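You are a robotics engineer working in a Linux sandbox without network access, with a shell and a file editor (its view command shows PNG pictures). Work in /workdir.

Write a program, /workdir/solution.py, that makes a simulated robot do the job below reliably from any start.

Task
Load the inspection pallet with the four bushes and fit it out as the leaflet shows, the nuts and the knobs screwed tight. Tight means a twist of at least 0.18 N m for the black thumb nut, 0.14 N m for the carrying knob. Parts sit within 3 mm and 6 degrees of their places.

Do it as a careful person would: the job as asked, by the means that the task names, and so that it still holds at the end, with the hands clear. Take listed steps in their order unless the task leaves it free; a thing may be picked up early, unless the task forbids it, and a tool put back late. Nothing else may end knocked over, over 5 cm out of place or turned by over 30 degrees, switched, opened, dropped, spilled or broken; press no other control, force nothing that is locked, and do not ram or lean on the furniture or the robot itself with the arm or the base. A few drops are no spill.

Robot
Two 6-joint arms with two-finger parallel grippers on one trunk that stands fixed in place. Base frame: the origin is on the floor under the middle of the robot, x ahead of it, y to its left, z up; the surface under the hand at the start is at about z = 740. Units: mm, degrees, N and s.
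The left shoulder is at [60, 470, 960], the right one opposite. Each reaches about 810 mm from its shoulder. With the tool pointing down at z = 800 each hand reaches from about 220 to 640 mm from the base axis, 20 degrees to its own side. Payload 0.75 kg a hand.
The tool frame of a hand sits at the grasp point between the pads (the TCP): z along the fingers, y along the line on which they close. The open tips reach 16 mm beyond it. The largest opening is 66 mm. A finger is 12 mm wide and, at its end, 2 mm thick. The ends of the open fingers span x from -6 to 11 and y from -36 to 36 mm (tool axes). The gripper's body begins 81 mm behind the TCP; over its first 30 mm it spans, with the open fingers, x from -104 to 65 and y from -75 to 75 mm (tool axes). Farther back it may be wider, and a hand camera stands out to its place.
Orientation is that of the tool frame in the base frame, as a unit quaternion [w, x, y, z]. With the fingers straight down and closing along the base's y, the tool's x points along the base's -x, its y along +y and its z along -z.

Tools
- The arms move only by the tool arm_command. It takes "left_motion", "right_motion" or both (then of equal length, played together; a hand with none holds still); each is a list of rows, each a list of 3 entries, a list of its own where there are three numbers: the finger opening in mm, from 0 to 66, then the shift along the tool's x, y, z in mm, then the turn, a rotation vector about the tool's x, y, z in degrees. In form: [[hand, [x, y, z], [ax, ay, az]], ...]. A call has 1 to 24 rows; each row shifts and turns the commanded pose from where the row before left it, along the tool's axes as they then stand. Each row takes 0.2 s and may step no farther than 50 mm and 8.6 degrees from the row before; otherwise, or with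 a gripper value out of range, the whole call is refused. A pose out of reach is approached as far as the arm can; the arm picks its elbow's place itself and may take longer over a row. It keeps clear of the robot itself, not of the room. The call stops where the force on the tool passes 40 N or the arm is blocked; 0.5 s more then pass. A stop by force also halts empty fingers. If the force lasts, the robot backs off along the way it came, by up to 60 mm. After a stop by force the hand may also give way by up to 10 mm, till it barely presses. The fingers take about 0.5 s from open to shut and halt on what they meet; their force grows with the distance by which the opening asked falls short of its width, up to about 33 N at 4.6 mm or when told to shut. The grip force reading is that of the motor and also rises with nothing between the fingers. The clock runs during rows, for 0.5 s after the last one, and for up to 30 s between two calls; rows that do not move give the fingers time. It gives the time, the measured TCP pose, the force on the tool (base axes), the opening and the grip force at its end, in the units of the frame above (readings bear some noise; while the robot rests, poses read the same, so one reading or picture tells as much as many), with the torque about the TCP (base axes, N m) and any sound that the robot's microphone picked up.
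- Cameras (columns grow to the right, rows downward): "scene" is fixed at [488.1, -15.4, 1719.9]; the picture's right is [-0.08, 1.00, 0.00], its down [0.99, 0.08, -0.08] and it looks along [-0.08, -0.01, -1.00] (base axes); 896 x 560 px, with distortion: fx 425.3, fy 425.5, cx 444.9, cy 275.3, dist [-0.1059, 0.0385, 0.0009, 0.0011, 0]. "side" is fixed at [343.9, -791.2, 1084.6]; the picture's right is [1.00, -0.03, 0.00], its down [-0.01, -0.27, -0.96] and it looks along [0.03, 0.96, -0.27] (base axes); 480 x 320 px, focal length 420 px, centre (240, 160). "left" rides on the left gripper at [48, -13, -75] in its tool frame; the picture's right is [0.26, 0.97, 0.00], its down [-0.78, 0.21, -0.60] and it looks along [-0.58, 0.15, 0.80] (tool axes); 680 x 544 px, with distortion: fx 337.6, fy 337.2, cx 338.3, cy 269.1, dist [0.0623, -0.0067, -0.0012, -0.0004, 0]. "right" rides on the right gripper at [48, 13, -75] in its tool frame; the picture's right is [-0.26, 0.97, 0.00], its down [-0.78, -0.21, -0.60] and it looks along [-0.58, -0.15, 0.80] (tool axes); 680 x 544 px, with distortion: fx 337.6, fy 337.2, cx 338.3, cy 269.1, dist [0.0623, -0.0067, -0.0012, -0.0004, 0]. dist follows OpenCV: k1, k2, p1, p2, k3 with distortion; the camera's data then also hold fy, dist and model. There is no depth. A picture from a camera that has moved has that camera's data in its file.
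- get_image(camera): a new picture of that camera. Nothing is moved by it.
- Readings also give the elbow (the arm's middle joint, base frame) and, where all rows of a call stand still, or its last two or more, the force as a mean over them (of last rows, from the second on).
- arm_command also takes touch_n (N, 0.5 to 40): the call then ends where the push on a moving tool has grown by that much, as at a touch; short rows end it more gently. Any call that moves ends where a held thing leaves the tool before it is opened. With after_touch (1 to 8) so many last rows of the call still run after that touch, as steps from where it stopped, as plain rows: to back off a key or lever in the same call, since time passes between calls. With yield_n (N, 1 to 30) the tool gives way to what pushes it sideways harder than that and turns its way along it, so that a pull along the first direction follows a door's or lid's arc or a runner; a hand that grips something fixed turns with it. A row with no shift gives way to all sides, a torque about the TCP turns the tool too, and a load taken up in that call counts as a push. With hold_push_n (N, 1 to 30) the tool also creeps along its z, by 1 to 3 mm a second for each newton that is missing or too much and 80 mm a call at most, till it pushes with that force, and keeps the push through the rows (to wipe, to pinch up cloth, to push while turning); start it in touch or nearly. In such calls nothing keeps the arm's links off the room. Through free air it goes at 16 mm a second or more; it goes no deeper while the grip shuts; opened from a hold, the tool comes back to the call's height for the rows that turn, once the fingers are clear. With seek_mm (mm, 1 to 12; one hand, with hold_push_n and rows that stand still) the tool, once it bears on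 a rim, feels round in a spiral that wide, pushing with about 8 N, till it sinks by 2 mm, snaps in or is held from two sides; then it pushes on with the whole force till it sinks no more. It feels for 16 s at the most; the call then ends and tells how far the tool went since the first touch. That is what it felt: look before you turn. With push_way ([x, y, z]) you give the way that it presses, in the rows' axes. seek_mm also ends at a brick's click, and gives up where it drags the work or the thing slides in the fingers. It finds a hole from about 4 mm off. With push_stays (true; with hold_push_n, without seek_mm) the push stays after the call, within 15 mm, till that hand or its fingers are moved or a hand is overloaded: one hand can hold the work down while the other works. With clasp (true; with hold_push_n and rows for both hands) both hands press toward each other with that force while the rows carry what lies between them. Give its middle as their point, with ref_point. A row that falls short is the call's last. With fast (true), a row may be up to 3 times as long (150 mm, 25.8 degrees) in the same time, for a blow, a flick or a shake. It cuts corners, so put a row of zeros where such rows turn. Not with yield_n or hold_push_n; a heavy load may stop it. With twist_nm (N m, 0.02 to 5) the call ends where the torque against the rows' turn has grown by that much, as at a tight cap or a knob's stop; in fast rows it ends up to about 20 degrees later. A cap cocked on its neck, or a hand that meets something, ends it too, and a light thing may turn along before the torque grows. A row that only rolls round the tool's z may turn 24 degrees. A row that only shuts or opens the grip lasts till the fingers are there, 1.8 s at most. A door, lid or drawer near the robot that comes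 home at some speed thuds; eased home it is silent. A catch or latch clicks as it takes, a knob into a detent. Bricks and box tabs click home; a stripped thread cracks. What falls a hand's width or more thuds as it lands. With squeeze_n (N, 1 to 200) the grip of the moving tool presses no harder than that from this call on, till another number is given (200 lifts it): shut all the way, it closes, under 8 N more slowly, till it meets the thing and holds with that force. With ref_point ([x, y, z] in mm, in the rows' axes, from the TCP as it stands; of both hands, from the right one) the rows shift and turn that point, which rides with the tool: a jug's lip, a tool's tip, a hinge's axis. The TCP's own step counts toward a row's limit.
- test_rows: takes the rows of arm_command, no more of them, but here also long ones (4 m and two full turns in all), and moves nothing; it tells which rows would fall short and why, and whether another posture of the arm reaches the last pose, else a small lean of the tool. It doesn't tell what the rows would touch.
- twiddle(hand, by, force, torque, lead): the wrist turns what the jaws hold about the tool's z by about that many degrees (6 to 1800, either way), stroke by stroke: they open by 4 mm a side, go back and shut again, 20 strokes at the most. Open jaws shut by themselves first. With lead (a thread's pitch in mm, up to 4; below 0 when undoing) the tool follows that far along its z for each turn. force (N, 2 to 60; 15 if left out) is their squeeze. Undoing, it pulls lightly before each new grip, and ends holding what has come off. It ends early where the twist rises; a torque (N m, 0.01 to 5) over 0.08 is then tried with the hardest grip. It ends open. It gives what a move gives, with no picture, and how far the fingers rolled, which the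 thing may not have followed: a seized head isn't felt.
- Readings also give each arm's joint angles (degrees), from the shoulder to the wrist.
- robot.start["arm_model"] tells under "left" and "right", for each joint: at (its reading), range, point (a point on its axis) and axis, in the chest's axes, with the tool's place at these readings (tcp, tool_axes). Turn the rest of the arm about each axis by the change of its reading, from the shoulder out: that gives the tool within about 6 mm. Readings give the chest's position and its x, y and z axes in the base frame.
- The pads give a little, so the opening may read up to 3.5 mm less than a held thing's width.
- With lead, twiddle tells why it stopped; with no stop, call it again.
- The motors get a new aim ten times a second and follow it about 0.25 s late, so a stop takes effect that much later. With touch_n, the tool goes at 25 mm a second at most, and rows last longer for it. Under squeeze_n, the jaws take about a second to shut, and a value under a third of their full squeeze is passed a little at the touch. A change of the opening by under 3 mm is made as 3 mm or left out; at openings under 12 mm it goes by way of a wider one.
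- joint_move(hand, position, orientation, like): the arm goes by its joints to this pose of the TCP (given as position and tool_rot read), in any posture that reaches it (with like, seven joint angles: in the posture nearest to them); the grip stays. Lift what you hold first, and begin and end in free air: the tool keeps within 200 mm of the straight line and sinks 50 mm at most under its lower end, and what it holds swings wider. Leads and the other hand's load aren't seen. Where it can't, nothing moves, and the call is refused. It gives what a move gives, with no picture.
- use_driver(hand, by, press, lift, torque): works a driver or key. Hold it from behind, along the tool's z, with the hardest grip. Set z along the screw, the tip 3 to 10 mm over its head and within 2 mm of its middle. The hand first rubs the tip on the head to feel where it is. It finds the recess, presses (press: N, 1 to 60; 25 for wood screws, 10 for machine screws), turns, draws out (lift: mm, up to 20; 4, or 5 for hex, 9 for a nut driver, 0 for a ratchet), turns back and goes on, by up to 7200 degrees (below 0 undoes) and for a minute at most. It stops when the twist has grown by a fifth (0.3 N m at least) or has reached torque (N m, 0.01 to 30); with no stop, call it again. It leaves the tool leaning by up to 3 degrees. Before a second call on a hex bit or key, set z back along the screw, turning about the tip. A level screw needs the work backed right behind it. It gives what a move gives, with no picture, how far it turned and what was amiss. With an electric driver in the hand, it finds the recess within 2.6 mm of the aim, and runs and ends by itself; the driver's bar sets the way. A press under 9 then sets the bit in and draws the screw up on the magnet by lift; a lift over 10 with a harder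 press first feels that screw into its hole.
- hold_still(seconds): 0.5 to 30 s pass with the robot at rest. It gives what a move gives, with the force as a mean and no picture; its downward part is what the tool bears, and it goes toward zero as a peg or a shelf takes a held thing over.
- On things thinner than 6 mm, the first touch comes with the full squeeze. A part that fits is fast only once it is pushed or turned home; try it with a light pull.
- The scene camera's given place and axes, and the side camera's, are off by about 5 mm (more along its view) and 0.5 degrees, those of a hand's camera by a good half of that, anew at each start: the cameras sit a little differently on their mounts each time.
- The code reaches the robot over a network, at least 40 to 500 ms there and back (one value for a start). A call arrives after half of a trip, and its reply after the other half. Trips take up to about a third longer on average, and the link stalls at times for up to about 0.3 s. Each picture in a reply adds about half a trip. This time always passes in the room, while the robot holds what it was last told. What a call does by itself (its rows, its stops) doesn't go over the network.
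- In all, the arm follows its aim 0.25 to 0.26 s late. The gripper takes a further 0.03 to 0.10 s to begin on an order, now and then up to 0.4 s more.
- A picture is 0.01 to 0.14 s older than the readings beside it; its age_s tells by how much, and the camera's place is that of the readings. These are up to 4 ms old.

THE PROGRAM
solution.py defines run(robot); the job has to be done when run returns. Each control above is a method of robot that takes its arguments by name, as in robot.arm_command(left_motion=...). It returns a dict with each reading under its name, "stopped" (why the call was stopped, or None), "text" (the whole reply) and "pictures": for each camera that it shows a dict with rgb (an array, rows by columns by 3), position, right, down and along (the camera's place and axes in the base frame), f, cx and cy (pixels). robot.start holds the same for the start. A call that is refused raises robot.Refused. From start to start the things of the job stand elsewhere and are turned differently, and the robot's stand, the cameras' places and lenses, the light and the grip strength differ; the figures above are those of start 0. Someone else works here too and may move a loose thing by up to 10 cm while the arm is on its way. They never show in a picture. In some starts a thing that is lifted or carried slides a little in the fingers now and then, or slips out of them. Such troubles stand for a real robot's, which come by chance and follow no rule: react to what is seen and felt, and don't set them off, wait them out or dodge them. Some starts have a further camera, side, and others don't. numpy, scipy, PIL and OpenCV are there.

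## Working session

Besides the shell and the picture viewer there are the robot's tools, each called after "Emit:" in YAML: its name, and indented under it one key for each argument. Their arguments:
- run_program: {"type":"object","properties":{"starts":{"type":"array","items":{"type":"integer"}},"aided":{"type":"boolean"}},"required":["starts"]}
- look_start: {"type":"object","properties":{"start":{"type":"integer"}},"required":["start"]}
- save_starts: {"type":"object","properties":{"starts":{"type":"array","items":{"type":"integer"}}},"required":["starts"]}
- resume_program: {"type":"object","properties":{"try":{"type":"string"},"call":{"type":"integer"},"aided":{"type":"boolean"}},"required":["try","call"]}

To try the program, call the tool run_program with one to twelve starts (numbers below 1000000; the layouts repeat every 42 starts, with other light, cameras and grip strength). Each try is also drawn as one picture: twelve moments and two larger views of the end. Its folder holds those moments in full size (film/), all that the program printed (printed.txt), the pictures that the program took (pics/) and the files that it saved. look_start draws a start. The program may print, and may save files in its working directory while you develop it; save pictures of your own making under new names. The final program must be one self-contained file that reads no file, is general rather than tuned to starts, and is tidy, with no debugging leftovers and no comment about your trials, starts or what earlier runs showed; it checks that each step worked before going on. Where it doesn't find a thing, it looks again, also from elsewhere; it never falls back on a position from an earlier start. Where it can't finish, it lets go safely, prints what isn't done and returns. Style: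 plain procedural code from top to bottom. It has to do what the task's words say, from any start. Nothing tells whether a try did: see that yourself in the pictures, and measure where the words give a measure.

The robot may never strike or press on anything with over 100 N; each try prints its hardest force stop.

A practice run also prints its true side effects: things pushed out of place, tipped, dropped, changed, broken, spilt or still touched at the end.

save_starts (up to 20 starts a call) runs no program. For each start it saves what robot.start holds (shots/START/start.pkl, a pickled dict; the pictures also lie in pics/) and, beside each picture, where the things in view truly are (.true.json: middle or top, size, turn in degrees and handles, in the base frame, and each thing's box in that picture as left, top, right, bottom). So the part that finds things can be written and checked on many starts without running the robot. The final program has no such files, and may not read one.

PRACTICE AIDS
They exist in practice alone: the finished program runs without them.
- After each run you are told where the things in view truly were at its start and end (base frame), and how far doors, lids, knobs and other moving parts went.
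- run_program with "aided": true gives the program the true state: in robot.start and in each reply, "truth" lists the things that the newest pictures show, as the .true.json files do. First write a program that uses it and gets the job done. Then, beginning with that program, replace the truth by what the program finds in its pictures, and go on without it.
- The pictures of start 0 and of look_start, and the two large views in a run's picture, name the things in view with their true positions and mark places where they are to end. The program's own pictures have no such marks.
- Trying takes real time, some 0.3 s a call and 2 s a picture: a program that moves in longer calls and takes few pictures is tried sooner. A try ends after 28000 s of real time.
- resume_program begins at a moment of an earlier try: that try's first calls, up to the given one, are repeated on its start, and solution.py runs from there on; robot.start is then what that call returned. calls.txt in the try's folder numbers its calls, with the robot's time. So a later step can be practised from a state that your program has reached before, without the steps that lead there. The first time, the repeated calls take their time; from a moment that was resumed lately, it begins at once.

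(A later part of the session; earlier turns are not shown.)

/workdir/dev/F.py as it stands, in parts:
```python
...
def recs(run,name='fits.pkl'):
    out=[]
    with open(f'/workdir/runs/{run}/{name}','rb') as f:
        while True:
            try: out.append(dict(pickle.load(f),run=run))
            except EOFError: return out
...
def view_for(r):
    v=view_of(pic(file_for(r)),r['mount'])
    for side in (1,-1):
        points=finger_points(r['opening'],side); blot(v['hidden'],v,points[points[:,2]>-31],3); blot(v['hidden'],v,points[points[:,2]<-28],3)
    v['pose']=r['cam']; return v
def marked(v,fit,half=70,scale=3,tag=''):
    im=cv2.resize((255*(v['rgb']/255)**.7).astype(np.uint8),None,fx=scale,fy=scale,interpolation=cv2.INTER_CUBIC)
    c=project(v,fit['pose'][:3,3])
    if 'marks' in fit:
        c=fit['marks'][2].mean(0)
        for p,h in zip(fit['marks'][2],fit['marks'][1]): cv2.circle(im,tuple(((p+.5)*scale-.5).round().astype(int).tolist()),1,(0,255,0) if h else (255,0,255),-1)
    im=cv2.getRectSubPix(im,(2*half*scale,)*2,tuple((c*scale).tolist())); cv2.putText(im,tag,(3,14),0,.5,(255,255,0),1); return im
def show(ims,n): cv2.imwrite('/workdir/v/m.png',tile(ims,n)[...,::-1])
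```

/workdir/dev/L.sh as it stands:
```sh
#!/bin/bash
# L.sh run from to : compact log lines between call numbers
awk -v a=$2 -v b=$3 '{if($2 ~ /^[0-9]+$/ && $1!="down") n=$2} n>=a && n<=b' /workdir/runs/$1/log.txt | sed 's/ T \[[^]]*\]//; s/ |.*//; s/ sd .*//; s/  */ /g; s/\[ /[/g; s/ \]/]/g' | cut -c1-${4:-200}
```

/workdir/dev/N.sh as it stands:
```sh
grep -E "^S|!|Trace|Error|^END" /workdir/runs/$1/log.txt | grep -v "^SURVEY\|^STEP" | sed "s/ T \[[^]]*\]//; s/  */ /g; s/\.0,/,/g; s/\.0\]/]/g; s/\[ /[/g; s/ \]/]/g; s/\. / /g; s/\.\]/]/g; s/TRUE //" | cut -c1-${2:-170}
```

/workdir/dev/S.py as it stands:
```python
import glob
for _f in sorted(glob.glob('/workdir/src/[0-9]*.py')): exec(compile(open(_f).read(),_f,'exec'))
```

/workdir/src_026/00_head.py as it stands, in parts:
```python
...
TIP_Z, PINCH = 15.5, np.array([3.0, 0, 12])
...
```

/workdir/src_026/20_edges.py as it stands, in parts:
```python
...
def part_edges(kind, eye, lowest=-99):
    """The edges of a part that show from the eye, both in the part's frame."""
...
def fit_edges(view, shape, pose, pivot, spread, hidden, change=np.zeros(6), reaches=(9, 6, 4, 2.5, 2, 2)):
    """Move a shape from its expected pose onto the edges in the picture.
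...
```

Emit:
run_program:
  starts: [4,16,22,37,6,27,39,38,5,23,3,7]
  aided: true

```text
start 4: the program ran to its end; ended at 2645 s after 1440 calls; force stops 0; side effects: none; picture: runs/026_start4/film.png
truly, at the start (base frame, mm): inspection pallet middle [578.0, -122.0, 777.0], turned -99.0 degrees; blue mandrel middle [448.0, -311.0, 764.0], turned 91.0 degrees; turned bush middle [624.0, 50.0, 751.0], turned 86.0 degrees; blue mandrel middle [449.0, -365.0, 764.0], turned 91.0 degrees; turned bush middle [412.0, 124.0, 751.0], turned 178.0 degrees; blue mandrel middle [502.0, -310.0, 764.0], turned 91.0 degrees; turned bush middle [502.0, 71.0, 751.0], turned -68.0 degrees; blue mandrel middle [503.0, -364.0, 764.0], turned 91.0 degrees; turned bush middle [626.0, 128.0, 751.0], turned 99.0 degrees; datum ball middle [556.0, -310.0, 771.0], turned 91.0 degrees; datum ball middle [557.0, -364.0, 771.0], turned 91.0 degrees; datum ball middle [610.0, -309.0, 771.0], turned 91.0 degrees; bridge clamp middle [374.0, -155.0, 745.0], turned 20.0 degrees; bridge clamp middle [442.0, -28.0, 745.0], turned -47.0 degrees; black thumb nut middle [444.0, -208.0, 747.0], turned -153.0 degrees; carrying knob middle [421.0, 67.0, 760.0], turned 102.0 degrees
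truly, at the end (base frame, mm): inspection pallet middle [547.0, -129.0, 777.0], turned -98.0 degrees; blue mandrel middle [506.0, -165.0, 765.0], turned 93.0 degrees; turned bush middle [588.0, -92.0, 780.0], turned 34.0 degrees; blue mandrel middle [589.0, -92.0, 765.0], turned 174.0 degrees; turned bush middle [575.0, -175.0, 780.0], turned 118.0 degrees; blue mandrel middle [576.0, -175.0, 765.0], turned 120.0 degrees; turned bush middle [505.0, -165.0, 780.0], turned -123.0 degrees; blue mandrel middle [519.0, -82.0, 765.0], turned 164.0 degrees; turned bush middle [519.0, -82.0, 780.0], turned 32.0 degrees; datum ball middle [556.0, -310.0, 771.0], turned 90.0 degrees; datum ball middle [557.0, -364.0, 771.0], turned 91.0 degrees; datum ball middle [610.0, -309.0, 771.0], turned 91.0 degrees; bridge clamp middle [553.0, -87.0, 796.0], turned 85.0 degrees; bridge clamp middle [541.0, -170.0, 796.0], turned -99.0 degrees; black thumb nut middle [541.0, -170.0, 808.0], turned 168.0 degrees; carrying knob middle [562.0, -29.0, 782.0], turned -4.0 degrees

start 16: the program ran to its end; ended at 3121 s after 2001 calls; force stops 0; side effects: none; picture: runs/026_start16/film.png
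truly, at the start (base frame, mm): inspection pallet middle [539.0, -117.0, 777.0], turned -81.0 degrees; blue mandrel middle [409.0, -286.0, 764.0], turned 83.0 degrees; turned bush middle [343.0, 104.0, 751.0], turned 17.0 degrees; blue mandrel middle [402.0, -340.0, 764.0], turned 83.0 degrees; turned bush middle [512.0, 59.0, 751.0], turned -162.0 degrees; blue mandrel middle [462.0, -293.0, 764.0], turned 83.0 degrees; turned bush middle [443.0, 61.0, 751.0], turned -11.0 degrees; blue mandrel middle [456.0, -346.0, 764.0], turned 83.0 degrees; turned bush middle [600.0, 113.0, 751.0], turned 71.0 degrees; datum ball middle [516.0, -299.0, 771.0], turned 83.0 degrees; datum ball middle [509.0, -353.0, 771.0], turned 83.0 degrees; datum ball middle [569.0, -306.0, 771.0], turned 83.0 degrees; bridge clamp middle [337.0, -242.0, 745.0], turned 34.0 degrees; bridge clamp middle [610.0, 49.0, 745.0], turned 75.0 degrees; black thumb nut middle [506.0, -480.0, 747.0], turned 175.0 degrees; carrying knob middle [366.0, -419.0, 760.0], turned -3.0 degrees
truly, at the end (base frame, mm): inspection pallet middle [509.0, -136.0, 777.0], turned -97.0 degrees; blue mandrel middle [550.0, -99.0, 765.0], turned -14.0 degrees; turned bush middle [468.0, -174.0, 780.0], turned -26.0 degrees; blue mandrel middle [468.0, -174.0, 765.0], turned 70.0 degrees; turned bush middle [549.0, -99.0, 780.0], turned 142.0 degrees; blue mandrel middle [540.0, -182.0, 766.0], turned 63.0 degrees; turned bush middle [539.0, -183.0, 780.0], turned -47.0 degrees; blue mandrel middle [478.0, -90.0, 765.0], turned 90.0 degrees; turned bush middle [477.0, -91.0, 780.0], turned 15.0 degrees; datum ball middle [516.0, -299.0, 771.0], turned 83.0 degrees; datum ball middle [509.0, -353.0, 771.0],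 turned 83.0 degrees; datum ball middle [569.0, -306.0, 771.0], turned 83.0 degrees; bridge clamp middle [504.0, -178.0, 796.0], turned -126.0 degrees; bridge clamp middle [513.0, -95.0, 796.0], turned -97.0 degrees; black thumb nut middle [506.0, -480.0, 747.0], turned 175.0 degrees; carrying knob middle [366.0, -419.0, 760.0], turned -3.0 degrees
Trying again: the clamp does not go in.
Trying again: the clamp does not go in.
Trying again: the clamp does not go in.
Trying again: the clamp does not go in.
Trying again: the clamp does not go in.
Trying again: the clamp does not go in.
Trying again: the clamp does not go in.
Trying again: the clamp does not go in.
Trying again: skipped.
Trying again: the clamp does not go in.
Trying again: the clamp does not go in.
Trying again: the clamp does not go in.

start 22: the program ran to its end; ended at 2473 s after 1237 calls; force stops 0; side effects: none; picture: runs/026_start22/film.png
truly, at the start (base frame, mm): inspection pallet middle [519.0, -64.0, 777.0], turned -95.0 degrees; blue mandrel middle [447.0, -232.0, 764.0], turned 82.0 degrees; turned bush middle [429.0, 106.0, 751.0], turned 90.0 degrees; blue mandrel middle [439.0, -285.0, 764.0], turned 82.0 degrees; turned bush middle [521.0, 136.0, 751.0], turned -59.0 degrees; blue mandrel middle [500.0, -239.0, 764.0], turned 82.0 degrees; turned bush middle [682.0, 181.0, 751.0], turned -154.0 degrees; blue mandrel middle [493.0, -293.0, 764.0], turned 82.0 degrees; turned bush middle [392.0, 167.0, 751.0], turned -87.0 degrees; datum ball middle [554.0, -247.0, 771.0], turned 82.0 degrees; datum ball middle [546.0, -300.0, 771.0], turned 82.0 degrees; datum ball middle [607.0, -254.0, 771.0], turned 82.0 degrees; bridge clamp middle [319.0, 103.0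, 745.0], turned -21.0 degrees; bridge clamp middle [387.0, -35.0, 745.0], turned 139.0 degrees; black thumb nut middle [451.0, 188.0, 747.0], turned -81.0 degrees; carrying knob middle [362.0, 43.0, 760.0], turned 98.0 degrees
truly, at the end (base frame, mm): inspection pallet middle [505.0, -67.0, 777.0], turned -96.0 degrees; blue mandrel middle [544.0, -29.0, 765.0], turned 150.0 degrees; turned bush middle [535.0, -112.0, 780.0], turned 40.0 degrees; blue mandrel middle [464.0, -104.0, 765.0], turned 66.0 degrees; turned bush middle [474.0, -21.0, 780.0], turned -103.0 degrees; blue mandrel middle [474.0, -21.0, 765.0], turned 69.0 degrees; turned bush middle [543.0, -28.0, 780.0], turned -163.0 degrees; blue mandrel middle [536.0, -112.0, 765.0], turned 66.0 degrees; turned bush middle [465.0, -104.0, 780.0], turned 161.0 degrees; datum ball middle [554.0, -247.0, 771.0], turned 82.0 degrees; datum ball middle [546.0, -300.0, 771.0], turned 82.0 degrees; datum ball middle [607.0, -254.0, 771.0], turned 82.0 degrees; bridge clamp middle [501.0, -108.0, 796.0], turned -96.0 degrees; bridge clamp middle [510.0, -24.0, 796.0], turned -97.0 degrees; black thumb nut middle [509.0, -25.0, 808.0], turned 159.0 degrees; carrying knob middle [515.0, 34.0, 784.0], turned 139.0 degrees

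start 37: the program ran to its end; ended at 2829 s after 1666 calls; force stops 0; side effects: ip knob0 is still touched; picture: runs/026_start37/film.png
truly, at the start (base frame, mm): inspection pallet middle [594.0, -117.0, 777.0], turned -97.0 degrees; blue mandrel middle [460.0, -304.0, 764.0], turned 98.0 degrees; turned bush middle [391.0, -232.0, 751.0], turned -117.0 degrees; blue mandrel middle [468.0, -358.0, 764.0], turned 98.0 degrees; turned bush middle [467.0, 136.0, 751.0], turned 21.0 degrees; blue mandrel middle [514.0, -297.0, 764.0], turned 98.0 degrees; turned bush middle [463.0, -28.0, 751.0], turned -2.0 degrees; blue mandrel middle [521.0, -350.0, 764.0], turned 98.0 degrees; turned bush middle [578.0, 109.0, 751.0], turned 110.0 degrees; datum ball middle [567.0, -290.0, 771.0], turned 98.0 degrees; datum ball middle [575.0, -343.0, 771.0], turned 98.0 degrees; datum ball middle [621.0, -282.0, 771.0], turned 98.0 degrees; bridge clamp middle [502.0, 65.0, 745.0], turned 162.0 degrees; bridge clamp middle [368.0, -110.0, 745.0], turned 123.0 degrees; black thumb nut middle [394.0, 46.0, 747.0], turned -61.0 degrees; carrying knob middle [389.0, -412.0, 760.0], turned -125.0 degrees
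truly, at the end (base frame, mm): inspection pallet middle [579.0, -121.0, 777.0], turned -86.0 degrees; blue mandrel middle [611.0, -77.0, 765.0], turned -171.0 degrees; turned bush middle [547.0, -165.0, 780.0], turned -108.0 degrees; blue mandrel middle [546.0, -165.0, 765.0], turned 124.0 degrees; turned bush middle [541.0, -81.0, 780.0], turned 8.0 degrees; blue mandrel middle [541.0, -82.0, 765.0], turned 84.0 degrees; turned bush middle [618.0, -160.0, 780.0], turned -18.0 degrees; blue mandrel middle [617.0, -160.0, 765.0], turned 141.0 degrees; turned bush middle [611.0, -77.0, 780.0], turned 32.0 degrees; datum ball middle [567.0, -290.0, 771.0], turned 98.0 degrees; datum ball middle [575.0, -343.0, 771.0], turned 98.0 degrees; datum ball middle [621.0, -282.0, 771.0], turned 98.0 degrees; bridge clamp middle [575.0, -80.0, 796.0], turned 95.0 degrees; bridge clamp middle [582.0, -162.0, 796.0], turned 94.0 degrees; black thumb nut middle [576.0, -79.0, 808.0], turned -148.0 degrees; carrying knob middle [572.0, -20.0, 787.0], turned -169.0 degrees
Trying again: the fingers did not close on the nut.
Trying again: the fingers did not close on the nut.
Trying again: the fingers did not close on the nut.
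Trying again: the fingers did not close on the nut.
Trying again: the fingers did not close on the nut.
Trying again: the fingers did not close on the nut.
Trying again: stopped in row 10 (right hand): the held thing left the tool.

start 6: the program ran to its end; ended at 2657 s after 1466 calls; force stops 0; side effects: ip knob1 is still touched; picture: runs/026_start6/film.png
truly, at the start (base frame, mm): inspection pallet middle [538.0, -84.0, 777.0], turned -92.0 degrees; blue mandrel middle [393.0, -272.0, 764.0], turned 97.0 degrees; turned bush middle [415.0, 72.0, 751.0], turned 133.0 degrees; blue mandrel middle [400.0, -326.0, 764.0], turned 97.0 degrees; turned bush middle [333.0, 146.0, 751.0], turned 168.0 degrees; blue mandrel middle [447.0, -265.0, 764.0], turned 97.0 degrees; turned bush middle [507.0, 97.0, 751.0], turned 74.0 degrees; blue mandrel middle [454.0, -319.0, 764.0], turned 97.0 degrees; turned bush middle [580.0, 179.0, 751.0], turned -68.0 degrees; datum ball middle [500.0, -258.0, 771.0], turned 97.0 degrees; datum ball middle [507.0, -312.0, 771.0], turned 97.0 degrees; datum ball middle [554.0, -251.0, 771.0], turned 97.0 degrees; bridge clamp middle [595.0, 107.0, 745.0], turned 27.0 degrees; bridge clamp middle [311.0, -118.0, 745.0], turned -2.0 degrees; black thumb nut middle [391.0, -413.0, 747.0], turned 174.0 degrees; carrying knob middle [314.0, -222.0, 760.0], turned -51.0 degrees
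truly, at the end (base frame, mm): inspection pallet middle [534.0, -74.0, 777.0], turned -91.0 degrees; blue mandrel middle [499.0, -32.0, 765.0], turned 51.0 degrees; turned bush middle [498.0, -117.0, 780.0], turned 117.0 degrees; blue mandrel middle [497.0, -116.0, 766.0], turned 94.0 degrees; turned bush middle [568.0, -117.0, 780.0], turned 115.0 degrees; blue mandrel middle [569.0, -117.0, 765.0], turned 122.0 degrees; turned bush middle [570.0, -32.0, 780.0], turned 37.0 degrees; blue mandrel middle [570.0, -33.0, 766.0], turned 179.0 degrees; turned bush middle [500.0, -32.0, 780.0], turned -48.0 degrees; datum ball middle [501.0, -258.0, 771.0], turned 97.0 degrees; datum ball middle [507.0, -312.0, 771.0], turned 97.0 degrees; datum ball middle [554.0, -251.0, 771.0], turned 97.0 degrees; bridge clamp middle [535.0, -33.0, 796.0], turned 91.0 degrees; bridge clamp middle [533.0, -116.0, 796.0], turned -91.0 degrees; black thumb nut middle [534.0, -32.0, 808.0], turned 83.0 degrees; carrying knob middle [533.0, -175.0, 781.0], turned -42.0 degrees

start 27: the program ran to its end; ended at 2682 s after 1436 calls; force stops 0; side effects: ip knob1 is still touched; picture: runs/026_start27/film.png
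truly, at the start (base frame, mm): inspection pallet middle [534.0, 32.0, 777.0], turned -85.0 degrees; blue mandrel middle [395.0, -136.0, 764.0], turned 84.0 degrees; turned bush middle [458.0, 210.0, 751.0], turned 1.0 degrees; blue mandrel middle [390.0, -190.0, 764.0], turned 84.0 degrees; turned bush middle [348.0, 147.0, 751.0], turned -175.0 degrees; blue mandrel middle [449.0, -141.0, 764.0], turned 84.0 degrees; turned bush middle [526.0, 219.0, 751.0], turned 87.0 degrees; blue mandrel middle [443.0, -195.0, 764.0], turned 84.0 degrees; turned bush middle [591.0, 212.0, 751.0], turned 75.0 degrees; datum ball middle [503.0, -147.0, 771.0], turned 84.0 degrees; datum ball middle [497.0, -201.0, 771.0], turned 84.0 degrees; datum ball middle [556.0, -152.0, 771.0], turned 84.0 degrees; bridge clamp middle [352.0, 54.0, 745.0], turned 16.0 degrees; bridge clamp middle [363.0, 269.0, 745.0], turned 64.0 degrees; black thumb nut middle [366.0, -61.0, 747.0], turned -40.0 degrees; carrying knob middle [315.0, -126.0, 760.0], turned 150.0 degrees
truly, at the end (base frame, mm): inspection pallet middle [523.0, 38.0, 777.0], turned -85.0 degrees; blue mandrel middle [556.0, 83.0, 766.0], turned 146.0 degrees; turned bush middle [486.0, 77.0, 780.0], turned -11.0 degrees; blue mandrel middle [485.0, 77.0, 765.0], turned -164.0 degrees; turned bush middle [561.0, -1.0, 780.0], turned 172.0 degrees; blue mandrel middle [491.0, -7.0, 765.0], turned 128.0 degrees; turned bush middle [492.0, -7.0, 780.0], turned 108.0 degrees; blue mandrel middle [562.0, -1.0, 765.0], turned 1.0 degrees; turned bush middle [557.0, 82.0, 780.0], turned 82.0 degrees; datum ball middle [503.0, -146.0, 771.0], turned 83.0 degrees; datum ball middle [497.0, -199.0, 771.0], turned 84.0 degrees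; datum ball middle [557.0, -152.0, 771.0], turned 83.0 degrees; bridge clamp middle [527.0, -3.0, 796.0], turned -84.0 degrees; bridge clamp middle [520.0, 79.0, 796.0], turned 95.0 degrees; black thumb nut middle [520.0, 80.0, 808.0], turned -71.0 degrees; carrying knob middle [515.0, 139.0, 781.0], turned -158.0 degrees

start 39: the program ran to its end; ended at 2586 s after 1276 calls; force stops 0; side effects: ip knob0 is still touched; picture: runs/026_start39/film.png
truly, at the start (base frame, mm): inspection pallet middle [526.0, 11.0, 777.0], turned -77.0 degrees; blue mandrel middle [430.0, -191.0, 764.0], turned 81.0 degrees; turned bush middle [334.0, -115.0, 751.0], turned -103.0 degrees; blue mandrel middle [422.0, -244.0, 764.0], turned 81.0 degrees; turned bush middle [385.0, 239.0, 751.0], turned -93.0 degrees; blue mandrel middle [483.0, -199.0, 764.0], turned 81.0 degrees; turned bush middle [452.0, 234.0, 751.0], turned -158.0 degrees; blue mandrel middle [475.0, -252.0, 764.0], turned 81.0 degrees; turned bush middle [602.0, 204.0, 751.0], turned 9.0 degrees; datum ball middle [537.0, -207.0, 771.0], turned 81.0 degrees; datum ball middle [528.0, -261.0, 771.0], turned 81.0 degrees; datum ball middle [590.0, -216.0, 771.0], turned 81.0 degrees; bridge clamp middle [362.0, 91.0, 745.0], turned 69.0 degrees; bridge clamp middle [385.0, -24.0, 745.0], turned -169.0 degrees; black thumb nut middle [335.0, -225.0, 747.0], turned 158.0 degrees; carrying knob middle [330.0, -4.0, 760.0], turned 88.0 degrees
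truly, at the end (base frame, mm): inspection pallet middle [519.0, 2.0, 777.0], turned -81.0 degrees; blue mandrel middle [477.0, 38.0, 765.0], turned 150.0 degrees; turned bush middle [560.0, -34.0, 780.0], turned -37.0 degrees; blue mandrel middle [561.0, -34.0, 765.0], turned 156.0 degrees; turned bush middle [492.0, -45.0, 780.0], turned -10.0 degrees; blue mandrel middle [547.0, 49.0, 765.0], turned 147.0 degrees; turned bush middle [478.0, 38.0, 780.0], turned -167.0 degrees; blue mandrel middle [491.0, -45.0, 765.0], turned 100.0 degrees; turned bush middle [548.0, 49.0, 780.0], turned 20.0 degrees; datum ball middle [537.0, -207.0, 771.0], turned 81.0 degrees; datum ball middle [529.0, -261.0, 771.0], turned 81.0 degrees; datum ball middle [590.0, -216.0, 771.0], turned 81.0 degrees; bridge clamp middle [512.0, 43.0, 796.0], turned 100.0 degrees; bridge clamp middle [525.0, -39.0, 796.0], turned 99.0 degrees; black thumb nut middle [512.0, 44.0, 808.0], turned 30.0 degrees; carrying knob middle [535.0, -98.0, 781.0], turned -141.0 degrees
Trying again: the knob is not where it was.

start 38: the program ran to its end; ended at 2696 s after 1381 calls; force stops 0; side effects: ip ball0 is still touched; picture: runs/026_start38/film.png
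truly, at the start (base frame, mm): inspection pallet middle [453.0, -65.0, 777.0], turned -93.0 degrees; blue mandrel middle [335.0, -247.0, 764.0], turned 88.0 degrees; turned bush middle [312.0, 133.0, 751.0], turned 158.0 degrees; blue mandrel middle [334.0, -301.0, 764.0], turned 88.0 degrees; turned bush middle [326.0, 38.0, 751.0], turned -123.0 degrees; blue mandrel middle [389.0, -249.0, 764.0], turned 88.0 degrees; turned bush middle [403.0, 118.0, 751.0], turned 117.0 degrees; blue mandrel middle [387.0, -303.0, 764.0], turned 88.0 degrees; turned bush middle [482.0, 146.0, 751.0], turned -175.0 degrees; datum ball middle [443.0, -251.0, 771.0], turned 88.0 degrees; datum ball middle [441.0, -305.0, 771.0], turned 88.0 degrees; datum ball middle [497.0, -253.0, 771.0], turned 88.0 degrees; bridge clamp middle [554.0, 139.0, 745.0], turned 150.0 degrees; bridge clamp middle [282.0, -261.0, 745.0], turned -9.0 degrees; black thumb nut middle [299.0, -86.0, 747.0], turned 18.0 degrees; carrying knob middle [306.0, -365.0, 760.0], turned -156.0 degrees
truly, at the end (base frame, mm): inspection pallet middle [452.0, -62.0, 777.0], turned -91.0 degrees; blue mandrel middle [486.0, -106.0, 765.0], turned 85.0 degrees; turned bush middle [416.0, -103.0, 780.0], turned 77.0 degrees; blue mandrel middle [489.0, -21.0, 766.0], turned 144.0 degrees; turned bush middle [486.0, -106.0, 780.0], turned -149.0 degrees; blue mandrel middle [418.0, -20.0, 766.0], turned 76.0 degrees; turned bush middle [489.0, -21.0, 780.0], turned 76.0 degrees; blue mandrel middle [416.0, -104.0, 765.0], turned 78.0 degrees; turned bush middle [419.0, -20.0, 780.0], turned 170.0 degrees; datum ball middle [506.0, 35.0, 786.0], turned -153.0 degrees; datum ball middle [441.0, -305.0, 771.0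], turned 88.0 degrees; datum ball middle [497.0, -253.0, 771.0], turned 88.0 degrees; bridge clamp middle [455.0, -32.0, 796.0], turned 94.0 degrees; bridge clamp middle [450.0, -105.0, 796.0], turned 90.0 degrees; black thumb nut middle [453.0, -20.0, 808.0], turned -13.0 degrees; carrying knob middle [449.0, -163.0, 781.0], turned -120.0 degrees
Trying again: the bush is not where it was.
Trying again: the fingers did not close on the nut.
Trying again: the fingers did not close on the nut.
Trying again: the fingers did not close on the nut.
Trying again: the fingers did not close on the nut.
Trying again: stopped in row 3 (left hand): the held thing left the tool.

start 5: the program ran to its end; ended at 4099 s after 2001 calls; force stops 0; side effects: ip bush2 on the floor; picture: runs/026_start5/film.png
truly, at the start (base frame, mm): inspection pallet middle [452.0, -86.0, 777.0], turned -88.0 degrees; blue mandrel middle [358.0, -246.0, 764.0], turned 90.0 degrees; turned bush middle [482.0, 96.0, 751.0], turned -34.0 degrees; blue mandrel middle [358.0, -300.0, 764.0], turned 90.0 degrees; turned bush middle [317.0, 169.0, 751.0], turned 150.0 degrees; blue mandrel middle [412.0, -246.0, 764.0], turned 90.0 degrees; turned bush middle [367.0, 95.0, 751.0], turned -107.0 degrees; blue mandrel middle [412.0, -300.0, 764.0], turned 90.0 degrees; turned bush middle [657.0, 196.0, 751.0], turned -4.0 degrees; datum ball middle [466.0, -246.0, 771.0], turned 90.0 degrees; datum ball middle [466.0, -300.0, 771.0], turned 90.0 degrees; datum ball middle [520.0, -246.0, 771.0], turned 90.0 degrees; bridge clamp middle [560.0, 94.0, 745.0], turned 99.0 degrees; bridge clamp middle [289.0, -93.0, 745.0], turned -154.0 degrees; black thumb nut middle [345.0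, -80.0, 747.0], turned -74.0 degrees; carrying knob middle [336.0, -387.0, 760.0], turned -58.0 degrees
truly, at the end (base frame, mm): inspection pallet middle [452.0, -86.0, 777.0], turned -88.0 degrees; blue mandrel middle [414.0, -45.0, 765.0], turned 34.0 degrees; turned bush middle [414.0, -45.0, 780.0], turned -38.0 degrees; blue mandrel middle [417.0, -129.0, 765.0], turned 82.0 degrees; turned bush middle [510.0, -111.0, 772.0], turned 74.0 degrees; blue mandrel middle [392.0, -295.0, 774.0], turned 179.0 degrees; turned bush middle [248.0, -504.0, 11.0], turned 123.0 degrees; blue mandrel middle [418.0, -303.0, 764.0], turned 84.0 degrees; turned bush middle [657.0, 196.0, 751.0], turned -4.0 degrees; datum ball middle [471.0, -247.0, 771.0], turned 92.0 degrees; datum ball middle [472.0, -301.0, 771.0], turned 91.0 degrees; datum ball middle [524.0, -246.0, 771.0], turned 92.0 degrees; bridge clamp middle [560.0, 94.0, 745.0], turned 99.0 degrees; bridge clamp middle [287.0, -91.0, 745.0], turned -155.0 degrees; black thumb nut middle [345.0, -80.0, 747.0], turned -74.0 degrees; carrying knob middle [336.0, -387.0, 760.0], turned -58.0 degrees
Trying again: dropped on purpose.
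Trying again: the mandrel was gone when the fingers closed.
Trying again: the mandrel was gone when the fingers closed.
Trying again: skipped.
Trying again: the mandrel was gone when the fingers closed.
Trying again: the mandrel was gone when the fingers closed.
Trying again: the mandrel was gone when the fingers closed.
Trying again: skipped.
Trying again: dropped on purpose.
Trying again: no loose mandrel is seen.
Trying again: dropped on purpose.
Trying again: dropped on purpose.
Trying again: the bush does not go in.
Trying again: the bush does not go in.
Trying again: the bush does not go in.
Trying again: the bush does not go in.
Trying again: the bush does not go in.
Trying again: skipped.
Trying again: dropped on purpose.
Trying again: dropped on purpose.
Trying again: the fingers did not close well on the bush.
Trying again: the fingers did not close well on the bush.
Trying again: the fingers did not close well on the bush.
Trying again: the fingers did not close well on the bush.
Trying again: skipped.
Trying again: the fingers did not close well on the bush.
Trying again: the fingers did not close well on the bush.
Trying again: the fingers did not close well on the bush.
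Trying again: the fingers did not close well on the bush.
Trying again: the fingers did not close well on the bush.
Trying again: the fingers did not close well on the bush.
Trying again: skipped.
Trying again: the fingers did not close well on the clamp.

start 23: the program ran to its end; ended at 3747 s after 2001 calls; force stops 2, the hardest at 43 N; side effects: none; picture: runs/026_start23/film.png
truly, at the start (base frame, mm): inspection pallet middle [474.0, -130.0, 777.0], turned -88.0 degrees; blue mandrel middle [360.0, -296.0, 764.0], turned 82.0 degrees; turned bush middle [386.0, 37.0, 751.0], turned 158.0 degrees; blue mandrel middle [352.0, -349.0, 764.0], turned 82.0 degrees; turned bush middle [274.0, 75.0, 751.0], turned 60.0 degrees; blue mandrel middle [413.0, -304.0, 764.0], turned 82.0 degrees; turned bush middle [560.0, 45.0, 751.0], turned 0.0 degrees; blue mandrel middle [405.0, -357.0, 764.0], turned 82.0 degrees; turned bush middle [477.0, 48.0, 751.0], turned -63.0 degrees; datum ball middle [466.0, -312.0, 771.0], turned 82.0 degrees; datum ball middle [459.0, -365.0, 771.0], turned 82.0 degrees; datum ball middle [520.0, -319.0, 771.0], turned 82.0 degrees; bridge clamp middle [427.0, 110.0, 745.0], turned -95.0 degrees; bridge clamp middle [249.0, -125.0, 745.0], turned -19.0 degrees; black thumb nut middle [283.0, -451.0, 747.0], turned -86.0 degrees; carrying knob middle [326.0, -148.0, 760.0], turned -56.0 degrees
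truly, at the end (base frame, mm): inspection pallet middle [474.0, -130.0, 777.0], turned -88.0 degrees; blue mandrel middle [439.0, -174.0, 765.0], turned 64.0 degrees; turned bush middle [439.0, -174.0, 780.0], turned 139.0 degrees; blue mandrel middle [324.0, -385.0, 754.0], turned -108.0 degrees; turned bush middle [508.0, -91.0, 772.0], turned 39.0 degrees; blue mandrel middle [437.0, -90.0, 765.0], turned -167.0 degrees; turned bush middle [437.0, -90.0, 780.0], turned -52.0 degrees; blue mandrel middle [512.0, -171.0, 765.0], turned 63.0 degrees; turned bush middle [511.0, -171.0, 780.0], turned -130.0 degrees; datum ball middle [491.0, -51.0, 768.0], turned -178.0 degrees; datum ball middle [426.0, -232.0, 772.0], turned 100.0 degrees; datum ball middle [420.0, -32.0, 772.0], turned 84.0 degrees; bridge clamp middle [476.0, -173.0, 796.0], turned -88.0 degrees; bridge clamp middle [274.0, -128.0, 765.0], turned 173.0 degrees; black thumb nut middle [290.0, -442.0, 747.0], turned -83.0 degrees; carrying knob middle [405.0, -714.0, 752.0], turned -69.0 degrees
Trying again: dropped on purpose.
Trying again: the mandrel is not where it was.
Trying again: dropped on purpose.
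Trying again: stopped in row 4 (right hand): the force on the tool passed its limit at 43 N (the readings are from after the stop).
Trying again: stopped in row 5 (right hand): the force on the tool passed its limit at 42 N (the readings are from after the stop).
Trying again: skipped.
Trying again: dropped on purpose.
Trying again: dropped on purpose.
Trying again: dropped on purpose.
Trying again: the bush does not go in.
Trying again: the bush does not go in.
Trying again: dropped on purpose.
Trying again: dropped on purpose.
Trying again: dropped on purpose.
Trying again: dropped on purpose.
Trying again: the clamp is not where it was.
Trying again: the clamp is not where it was.
Trying again: the clamp is not where it was.
Trying again: the clamp is not where it was.
Trying again: the clamp is not where it was.
Trying again: skipped.
Trying again: the fingers did not close well on the clamp.
Trying again: dropped on purpose.
Trying again: the nut is not where it was.
Trying again: dropped on purpose.
Trying again: the nut is not where it was.
Trying again: the fingers did not close well on the nut.
Trying again: the fingers did not close well on the nut.
Trying again: the fingers did not close well on the nut.
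Trying again: the fingers did not close well on the nut.
Trying again: the fingers did not close well on the nut.
Trying again: the fingers did not close well on the nut.
Trying again: skipped.
Trying again: dropped on purpose.
Trying again: the knob is not where it was.
Trying again: no loose knob is seen.
Trying again: no loose knob is seen.
Trying again: no loose knob is seen.
Trying again: no loose knob is seen.
Trying again: no loose knob is seen.
Trying again: skipped.
Trying again: dropped on purpose.
Trying again: dropped on purpose.
Trying again: no loose ball is seen.
Trying again: no loose ball is seen.

start 3: the program ran to its end; ended at 3460 s after 1995 calls; force stops 2, the hardest at 42 N; side effects: ip mandrel3 on the floor; ip bush3 on the floor; picture: runs/026_start3/film.png
truly, at the start (base frame, mm): inspection pallet middle [509.0, -165.0, 777.0], turned -90.0 degrees; blue mandrel middle [363.0, -342.0, 764.0], turned 88.0 degrees; turned bush middle [429.0, 96.0, 751.0], turned 83.0 degrees; blue mandrel middle [361.0, -396.0, 764.0], turned 88.0 degrees; turned bush middle [504.0, 92.0, 751.0], turned -108.0 degrees; blue mandrel middle [417.0, -344.0, 764.0], turned 88.0 degrees; turned bush middle [597.0, 14.0, 751.0], turned -30.0 degrees; blue mandrel middle [415.0, -398.0, 764.0], turned 88.0 degrees; turned bush middle [440.0, 12.0, 751.0], turned -61.0 degrees; datum ball middle [471.0, -346.0, 771.0], turned 88.0 degrees; datum ball middle [469.0, -400.0, 771.0], turned 88.0 degrees; datum ball middle [525.0, -349.0, 771.0], turned 88.0 degrees; bridge clamp middle [333.0, -168.0, 745.0], turned 100.0 degrees; bridge clamp middle [372.0, -53.0, 745.0], turned 30.0 degrees; black thumb nut middle [390.0, -245.0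, 747.0], turned -4.0 degrees; carrying knob middle [445.0, -512.0, 760.0], turned 126.0 degrees
truly, at the end (base frame, mm): inspection pallet middle [508.0, -165.0, 777.0], turned -90.0 degrees; blue mandrel middle [472.0, -123.0, 765.0], turned 96.0 degrees; turned bush middle [472.0, -123.0, 780.0], turned -24.0 degrees; blue mandrel middle [544.0, -206.0, 765.0], turned 87.0 degrees; turned bush middle [474.0, -207.0, 780.0], turned -157.0 degrees; blue mandrel middle [473.0, -207.0, 765.0], turned 90.0 degrees; turned bush middle [545.0, -206.0, 780.0], turned -81.0 degrees; blue mandrel middle [468.0, -361.0, 14.0], turned 138.0 degrees; turned bush middle [295.0, -495.0, 11.0], turned 8.0 degrees; datum ball middle [457.0, -266.0, 772.0], turned 70.0 degrees; datum ball middle [453.0, -404.0, 767.0], turned 98.0 degrees; datum ball middle [628.0, -458.0, 747.0], turned 159.0 degrees; bridge clamp middle [508.0, -123.0, 794.0], turned 91.0 degrees; bridge clamp middle [509.0, -207.0, 796.0], turned 90.0 degrees; black thumb nut middle [426.0, -241.0, 747.0], turned -164.0 degrees; carrying knob middle [509.0, -266.0, 788.0], turned 87.0 degrees
Trying again: dropped on purpose.
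Trying again: dropped on purpose.
Trying again: dropped on purpose.
Trying again: no loose mandrel is seen.
Trying again: no loose mandrel is seen.
Trying again: no loose mandrel is seen.
Trying again: no loose mandrel is seen.
Trying again: no loose mandrel is seen.
Trying again: no loose mandrel is seen.
Trying again: skipped.
Trying again: dropped on purpose.
Trying again: the bush does not go in.
Trying again: the bush does not go in.
Trying again: the bush does not go in.
Trying again: the bush does not go in.
Trying again: the bush does not go in.
Trying again: skipped.
Trying again: dropped on purpose.
Trying again: dropped on purpose.
Trying again: dropped on purpose.
Trying again: dropped on purpose.
Trying again: dropped on purpose.
Trying again: dropped on purpose.
Trying again: stopped in row 6 (right hand): the force on the tool passed its limit at 42 N (the readings are from after the stop).
Trying again: stopped in row 6 (right hand): the force on the tool passed its limit at 40 N (the readings are from after the stop).
Trying again: skipped.
Trying again: dropped on purpose.
Trying again: dropped on purpose.
Trying again: dropped on purpose.
Trying again: dropped on purpose.
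Trying again: the ball is not where it was.
Trying again: the ball is not where it was.
Trying again: skipped.
Trying again: dropped on purpose.
Trying again: the ball was gone when the fingers closed.
Trying again: the ball was gone when the fingers closed.
Trying again: skipped.
Trying again: dropped on purpose.

start 7: the program ran to its end; ended at 3728 s after 1888 calls; force stops 0; side effects: ip bush1 on the floor; ip pallet is still touched; ip bush2 is still touched; picture: runs/026_start7/film.png
truly, at the start (base frame, mm): inspection pallet middle [506.0, -127.0, 777.0], turned -91.0 degrees; blue mandrel middle [348.0, -317.0, 764.0], turned 91.0 degrees; turned bush middle [378.0, -23.0, 751.0], turned 139.0 degrees; blue mandrel middle [349.0, -371.0, 764.0], turned 91.0 degrees; turned bush middle [383.0, 95.0, 751.0], turned 97.0 degrees; blue mandrel middle [402.0, -316.0, 764.0], turned 91.0 degrees; turned bush middle [454.0, 94.0, 751.0], turned 109.0 degrees; blue mandrel middle [403.0, -370.0, 764.0], turned 91.0 degrees; turned bush middle [569.0, 67.0, 751.0], turned -135.0 degrees; datum ball middle [456.0, -315.0, 771.0], turned 91.0 degrees; datum ball middle [457.0, -369.0, 771.0], turned 91.0 degrees; datum ball middle [510.0, -314.0, 771.0], turned 91.0 degrees; bridge clamp middle [277.0, 47.0, 745.0], turned -64.0 degrees; bridge clamp middle [272.0, -215.0, 745.0], turned 148.0 degrees; black thumb nut middle [285.0, 118.0, 747.0], turned -157.0 degrees; carrying knob middle [334.0, -154.0, 760.0], turned 143.0 degrees
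truly, at the end (base frame, mm): inspection pallet middle [513.0, -128.0, 777.0], turned -88.0 degrees; blue mandrel middle [550.0, -169.0, 765.0], turned 133.0 degrees; turned bush middle [347.0, -502.0, 762.0], turned 75.0 degrees; blue mandrel middle [547.0, -85.0, 765.0], turned 171.0 degrees; turned bush middle [539.0, 1099.0, 22.0], turned -90.0 degrees; blue mandrel middle [335.0, -715.0, 754.0], turned -9.0 degrees; turned bush middle [476.0, -174.0, 774.0], turned 72.0 degrees; blue mandrel middle [475.0, -87.0, 765.0], turned -166.0 degrees; turned bush middle [569.0, 67.0, 751.0], turned -135.0 degrees; datum ball middle [456.0, -315.0, 771.0], turned 91.0 degrees; datum ball middle [457.0, -369.0, 771.0], turned 91.0 degrees; datum ball middle [510.0, -314.0, 771.0], turned 91.0 degrees; bridge clamp middle [277.0, 47.0, 745.0], turned -64.0 degrees; bridge clamp middle [272.0, -215.0, 745.0], turned 148.0 degrees; black thumb nut middle [285.0, 118.0, 747.0], turned -157.0 degrees; carrying knob middle [334.0, -154.0, 760.0], turned 143.0 degrees
Trying again: dropped on purpose.
Trying again: dropped on purpose.
Trying again: stopped in row 8 (right hand): the held thing left the tool.
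Trying again: dropped on purpose.
Trying again: dropped on purpose.
Trying again: the mandrel does not go in.
Trying again: the mandrel does not go in.
Trying again: the mandrel does not go in.
Trying again: the mandrel does not go in.
Trying again: skipped.
Trying again: dropped on purpose.
Trying again: the bush does not go in.
Trying again: stopped in row 12 (right hand): the held thing left the tool.
Trying again: the bush is not where it was.
Trying again: skipped.
Trying again: dropped on purpose.
Trying again: the bush is not where it was.
Trying again: the bush is not where it was.
Trying again: skipped.
Trying again: dropped on purpose.
Trying again: the bush does not go in.
Trying again: the bush does not go in.
Trying again: the bush does not go in.
```

```bash
cd /workdir; for s in 4 16 22 37 6 27 39 38; do echo "== $s: $(grep -E '^STEP' runs/026_start$s/log.txt | awk '{printf "%s:%s/%s ", substr($3,1,2),$2,$7}') $(grep ^END runs/026_start$s/log.txt)"; done; bash dev/N.sh 026_start16 150 | grep -A14 -m1 "SPLAN.*clamp"
```

```text
== 4: ma:19/66 ma:56/173 ma:86/252 ma:113/324 bu:143/404 bu:179/487 bu:222/586 bu:251/659 bu:285/740 bu:317/825 cl:349/913 cl:381/986 nu:419/1093 nu:661/2031 kn:1006/3608 kn:1152/4215  END 1440 sim 2645 real 5400
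== 16: ma:24/82 ma:54/178 ma:89/275 ma:115/351 bu:145/430 bu:177/513 bu:206/587 bu:236/670 cl:271/758 cl:309/864 cl:341/943 cl:462/1244 cl:585/1563 cl:715/1871 cl:844/2167 cl:971/2539 cl:1082/2843 cl:1195/3133 nu:1315/3416 nu:1442/3700 nu:1574/4049 nu:1697/4325 nu:1720/4391  END 2001 sim 3121 real 5365
== 22: ma:18/58 ma:45/147 ma:74/228 ma:103/305 bu:132/381 bu:166/468 bu:197/545 bu:236/648 cl:267/732 cl:302/827 nu:337/914 nu:567/1883 kn:894/3658 kn:1052/4409  END 1237 sim 2473 real 5402
== 37: ma:19/60 ma:112/302 ma:143/372 ma:172/433 bu:200/494 bu:232/563 bu:266/638 bu:294/707 bu:328/782 bu:357/844 cl:398/927 cl:433/1012 nu:478/1111 nu:786/2018 kn:1356/4154 kn:1569/5088  END 1666 sim 2829 real 5404
== 6: ma:20/62 ma:54/158 ma:81/230 ma:116/317 bu:144/385 bu:173/449 bu:203/518 bu:236/595 cl:270/681 cl:303/765 cl:331/830 nu:368/914 nu:596/1863 kn:964/3552 kn:1110/4131  END 1466 sim 2657 real 5405
== 27: ma:18/52 ma:49/145 ma:82/233 ma:113/325 bu:149/417 bu:184/495 bu:217/571 bu:248/640 cl:282/723 cl:316/812 nu:355/910 nu:709/2345 kn:1111/4083 kn:1274/4726  END 1436 sim 2682 real 5402
== 39: ma:22/72 ma:52/154 ma:82/244 ma:115/339 ma:144/407 bu:173/472 bu:205/547 bu:233/613 bu:264/684 cl:296/772 cl:331/858 nu:368/942 nu:696/2515 kn:998/4078 kn:1010/4106 kn:1013/4142 kn:1043/4226  END 1276 sim 2586 real 5402
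== 38: ma:19/64 ma:49/145 ma:79/224 ma:107/295 bu:132/364 bu:142/398 bu:188/521 bu:218/590 bu:252/670 cl:281/747 cl:314/825 nu:358/927 nu:533/1608 kn:933/3551 kn:1082/4268 ba:1357/5346  END 1381 sim 2696 real 5400
SPLAN 271 clamp 18 right cost 20 lean 8 take 122 put 9 [342 -245 740] 0 -> [42 0 30] 0 0.1s
S put 305 clamp [0 0 0] above -1.4 [-0.3 1.5 0] yaw 0 tilt 1 pal 539 -117 -81
S done 309 clamp 22 [0.65 -0.23 0.33] [-0.3 1.5 0] yaw 0 tilt 0 pal 539 -117 -81
SPLAN 309 clamp RELAY 18 left cost 105 lean 40 take 345 put 180 [612 47 740] 0 -> [-200 -191 -21] 0 0.2s
S put 337 clamp [0 0 0] above -0.3 [-0.2 0.5 0] yaw -10 tilt 0 pal 539 -117 -81
S done 341 clamp 22 [2.22 -1.42 -0.24] [-0.2 0.5 0] yaw -10 tilt 0 pal 539 -117 -81
SPLAN 341 clamp 18 right cost 24 lean 20 take -1 put 9 [324 49 740] 0 -> [-42 0 30] 0 0.0s
S put 365 clamp [0 0 0] above 20.0 [-3.5 -6 19] yaw 2 tilt 7 pal 539 -117 -81
S put 374 clamp [0 0 0] above 20.6 [-3.2 -4 19] yaw 3 tilt 7 pal 539 -117 -81
S put 382 clamp [0.71 0.71 0] above 20.3 [-4.2 -3.8 19] yaw 2 tilt 7 pal 539 -117 -81
S put 392 clamp [-0.71 0.71 0] above 20.2 [-2.3 -5.1 19] yaw 3 tilt 7 pal 539 -117 -81
S put 400 clamp [-0.71 -0.71 0] above 20.1 [-0.7 -7.4 18] yaw 2 tilt 7 pal 539 -117 -81
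S put 407 clamp [0.71 -0.71 0] above 19.8 [-0.5 -6.4 19] yaw 2 tilt 6 pal 539 -117 -81
S put 416 clamp [1.56 0.9 0] above 20.3 [-2.9 -2 19] yaw 3 tilt 8 pal 539 -117 -81
S put 424 clamp [0 1.8 0] above 20.1 [-3.5 -6 19] yaw 3 tilt 6 pal 539 -117 -81
```

```bash
cd /workdir; bash dev/L.sh 026_start16 341 367 170 | grep -v "down\|^ go\|^ push" | head -40; ls runs/026_start16/o03[4-6]*.jpg; for r in 021_start1 022_start6 024_start13 024_start14 025_start0 025_start15; do echo $r $(ls -d runs/${r:0:3}* | wc -l) $(grep ^END runs/$r/log.txt); done
```

```text
 fit 341 track_pallet [0. -0. -0. -0. -0. -0.] hits 0 share 0.00
 fit 341 track_pallet [-0. -0. -0. -0. 0. -0.] hits 0 share 0.00
 pallet False moved [0. 0. 0. 0. 0. -0.] point [-199.59 -188.69 10.81]
 fit 341 track_part [2.22 -1.42 -0.24 0.01 0.36 -0.65] hits 86 share 0.73
 part clamp 33 tilt 0 [324.22 48.58 739.76] on pallet [-198.28 -188.55 -21.24]
S done 341 clamp 22 [2.22 -1.42 -0.24] TRUE [-0.2 0.5 0.] yaw -10 tilt 0 pal 539 -117 -81
STEP 341 clamp sim 629 real 943
SPLAN 341 clamp 18 right cost 24 lean 20 take -1 put 9 [324. 49. 740.] 0 -> [-42. 0. 30.] 0 0.0s
 fit 347 track_part [-2.21 3.3 0.46 -0.17 -0.32 0.09] hits 106 share 0.90
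 part clamp 77 tilt 0 [322.01 51.88 740.23] on pallet [-201.89 -190.2 -20.77]
 fit 349 track_part [0.48 -0.59 -0.12 -0.25 -0.64 -0.07] hits 106 share 0.90
 part clamp 77 tilt 0 [322.49 51.29 740.11] on pallet [-201.23 -189.82 -20.89]
 grip 351 0 F [-2. -5. -0.8] g 16.8/33
 fit 355 track_held [-0.43 -0.34 0.47 0.22 -1.28 0.22] hits 66 share 0.63
 fit 355 track_held [-5.83 -0.76 4.37 1.4 4.75 1.05] hits 87 share 0.74
 held clamp grip pt [-2.34 -0.76 16.77] axis [-24.54 0.49] on pallet [-39.39 6.02 81.66] tilt 4.7
 fit 355 track_pallet [-0.54 -0.12 0.03 0.06 0.06 -0.02] hits 86 share 0.96
 pallet True moved [-0.12 0.46 -0.07 0.05 -0.07 0.02] point [-39.52 6.49 81.59]
 fit 357 track_held [0.06 0.02 -0.13 0.04 0.05 0.02] hits 83 share 0.70
 held clamp grip pt [-2.28 -0.74 16.64] axis [-24.6 0.52] on pallet [-41.61 1. 62.98] tilt 0.1
 fit 357 track_pallet [-0.06 0.04 0.31 0.03 -0.01 0.02] hits 79 share 0.95
 pallet True moved [0.02 0.08 -0.33 -0.02 -0.03 -0.02] point [-41.59 1.09 62.65]
 fit 365 track_held [0.29 0.2 -0.71 0.39 0.77 0.27] hits 88 share 0.74
 held clamp grip pt [-1.99 -0.62 16.13] axis [-25.31 0.73] on pallet [-44.23 0.72 50.2] tilt 1.7
 fit 365 track_pallet [0.09 -0.07 0.19 0. -0.02 -0.01] hits 62 share 0.91
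 pallet True moved [-0.08 -0.07 -0.19 -0.02 0. 0.01] point [-44.32 0.66 50.01]
S put 365 clamp [0. 0. 0.] above 20.0 TRUE [-3.5 -6. 19.] yaw 2 tilt 7 pal 539 -117 -81
 fit 367 track_held [0.04 0.06 -0.12 0.18 0.07 0.25] hits 87 share 0.74
 held clamp grip pt [-2.29 -0.74 16.65] axis [-24.62 0.55] on pallet [-44.33 1.47 62.75] tilt 2.7
 fit 367 track_pallet [0.18 0.04 0.08 -0. -0.02 0.01] hits 79 share 0.94
 pallet True moved [0.01 -0.16 -0.08 -0.02 0. -0.01] point [-44.31 1.32 62.67]
runs/026_start16/o0341.jpg
runs/026_start16/o0347.jpg
runs/026_start16/o0349.jpg
runs/026_start16/o0355.jpg
runs/026_start16/o0357.jpg
runs/026_start16/o0365.jpg
runs/026_start16/o0367.jpg
021_start1 8 END 7977 sim 10578 real 20106
022_start6 5 END 331 sim 713 real 892
024_start13 3 END 742 sim 1353 real 2192
024_start14 3 END 776 sim 1493 real 2595
025_start0 12 END 1298 sim 2423 real 4305
025_start15 12 END 1336 sim 2823 real 4653
```

```bash
cd /workdir; cat > /tmp/t13.py <<'E'
exec(open('/workdir/dev/F.py').read())
R=[r for r in recs('026_start16') if r['who']=='track_held' and r['n'] in (355,299,296,297,298)]
ims=[]
for r in R[-3:]:
    v=view_for(r); v['pose']=r['mount']
    f=fit_edges(v,lambda e:part_edges('clamp',e),r['pose'],PINCH,np.eye(6)*.01,v['hidden']*0,reaches=(2,2)); ims.append(marked(v,f,110,2,'%d %.2f'%(r['n'],f['share'])))
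show(ims,3)
E
python3 /tmp/t13.py; for r in 022_start37 023_start0 024_start0 020_start44 020_start25; do [ -d runs/$r ] && echo $r $(ls -d runs/${r:0:3}* | wc -l) $(grep -E '^STEP' runs/$r/log.txt | awk '{printf "%s:%s/%s ", substr($3,1,2),$2,$7}' | cut -c1-250); done;  for r in 024_start13 025_start0; do echo $r $(grep -E '^STEP' runs/$r/log.txt | awk '{printf "%s:%s/%s ", substr($3,1,2),$2,$7}'); done
```

```text
022_start37 5 nu:17/47 nu:124/312 kn:233/613
020_start44 6 kn:29/86 kn:43/121 kn:55/144 kn:68/167 kn:81/191 kn:94/213
020_start25 6 kn:22/57 kn:192/565 kn:202/591 kn:210/605 kn:218/618 kn:225/633 kn:232/646
024_start13 ma:17/42 ma:44/94 bu:85/173 bu:119/238 cl:150/303 nu:198/409
025_start0 ma:20/52 ma:49/131 ma:80/199 ma:110/257 bu:139/318 bu:169/381 bu:196/432 bu:229/497 cl:265/565 cl:298/627 cl:311/680 nu:345/754 nu:614/1923 kn:868/2923 kn:1018/3489 ba:1169/4023 ba:1203/4091 ba:1235/4161 ba:1266/4236
```

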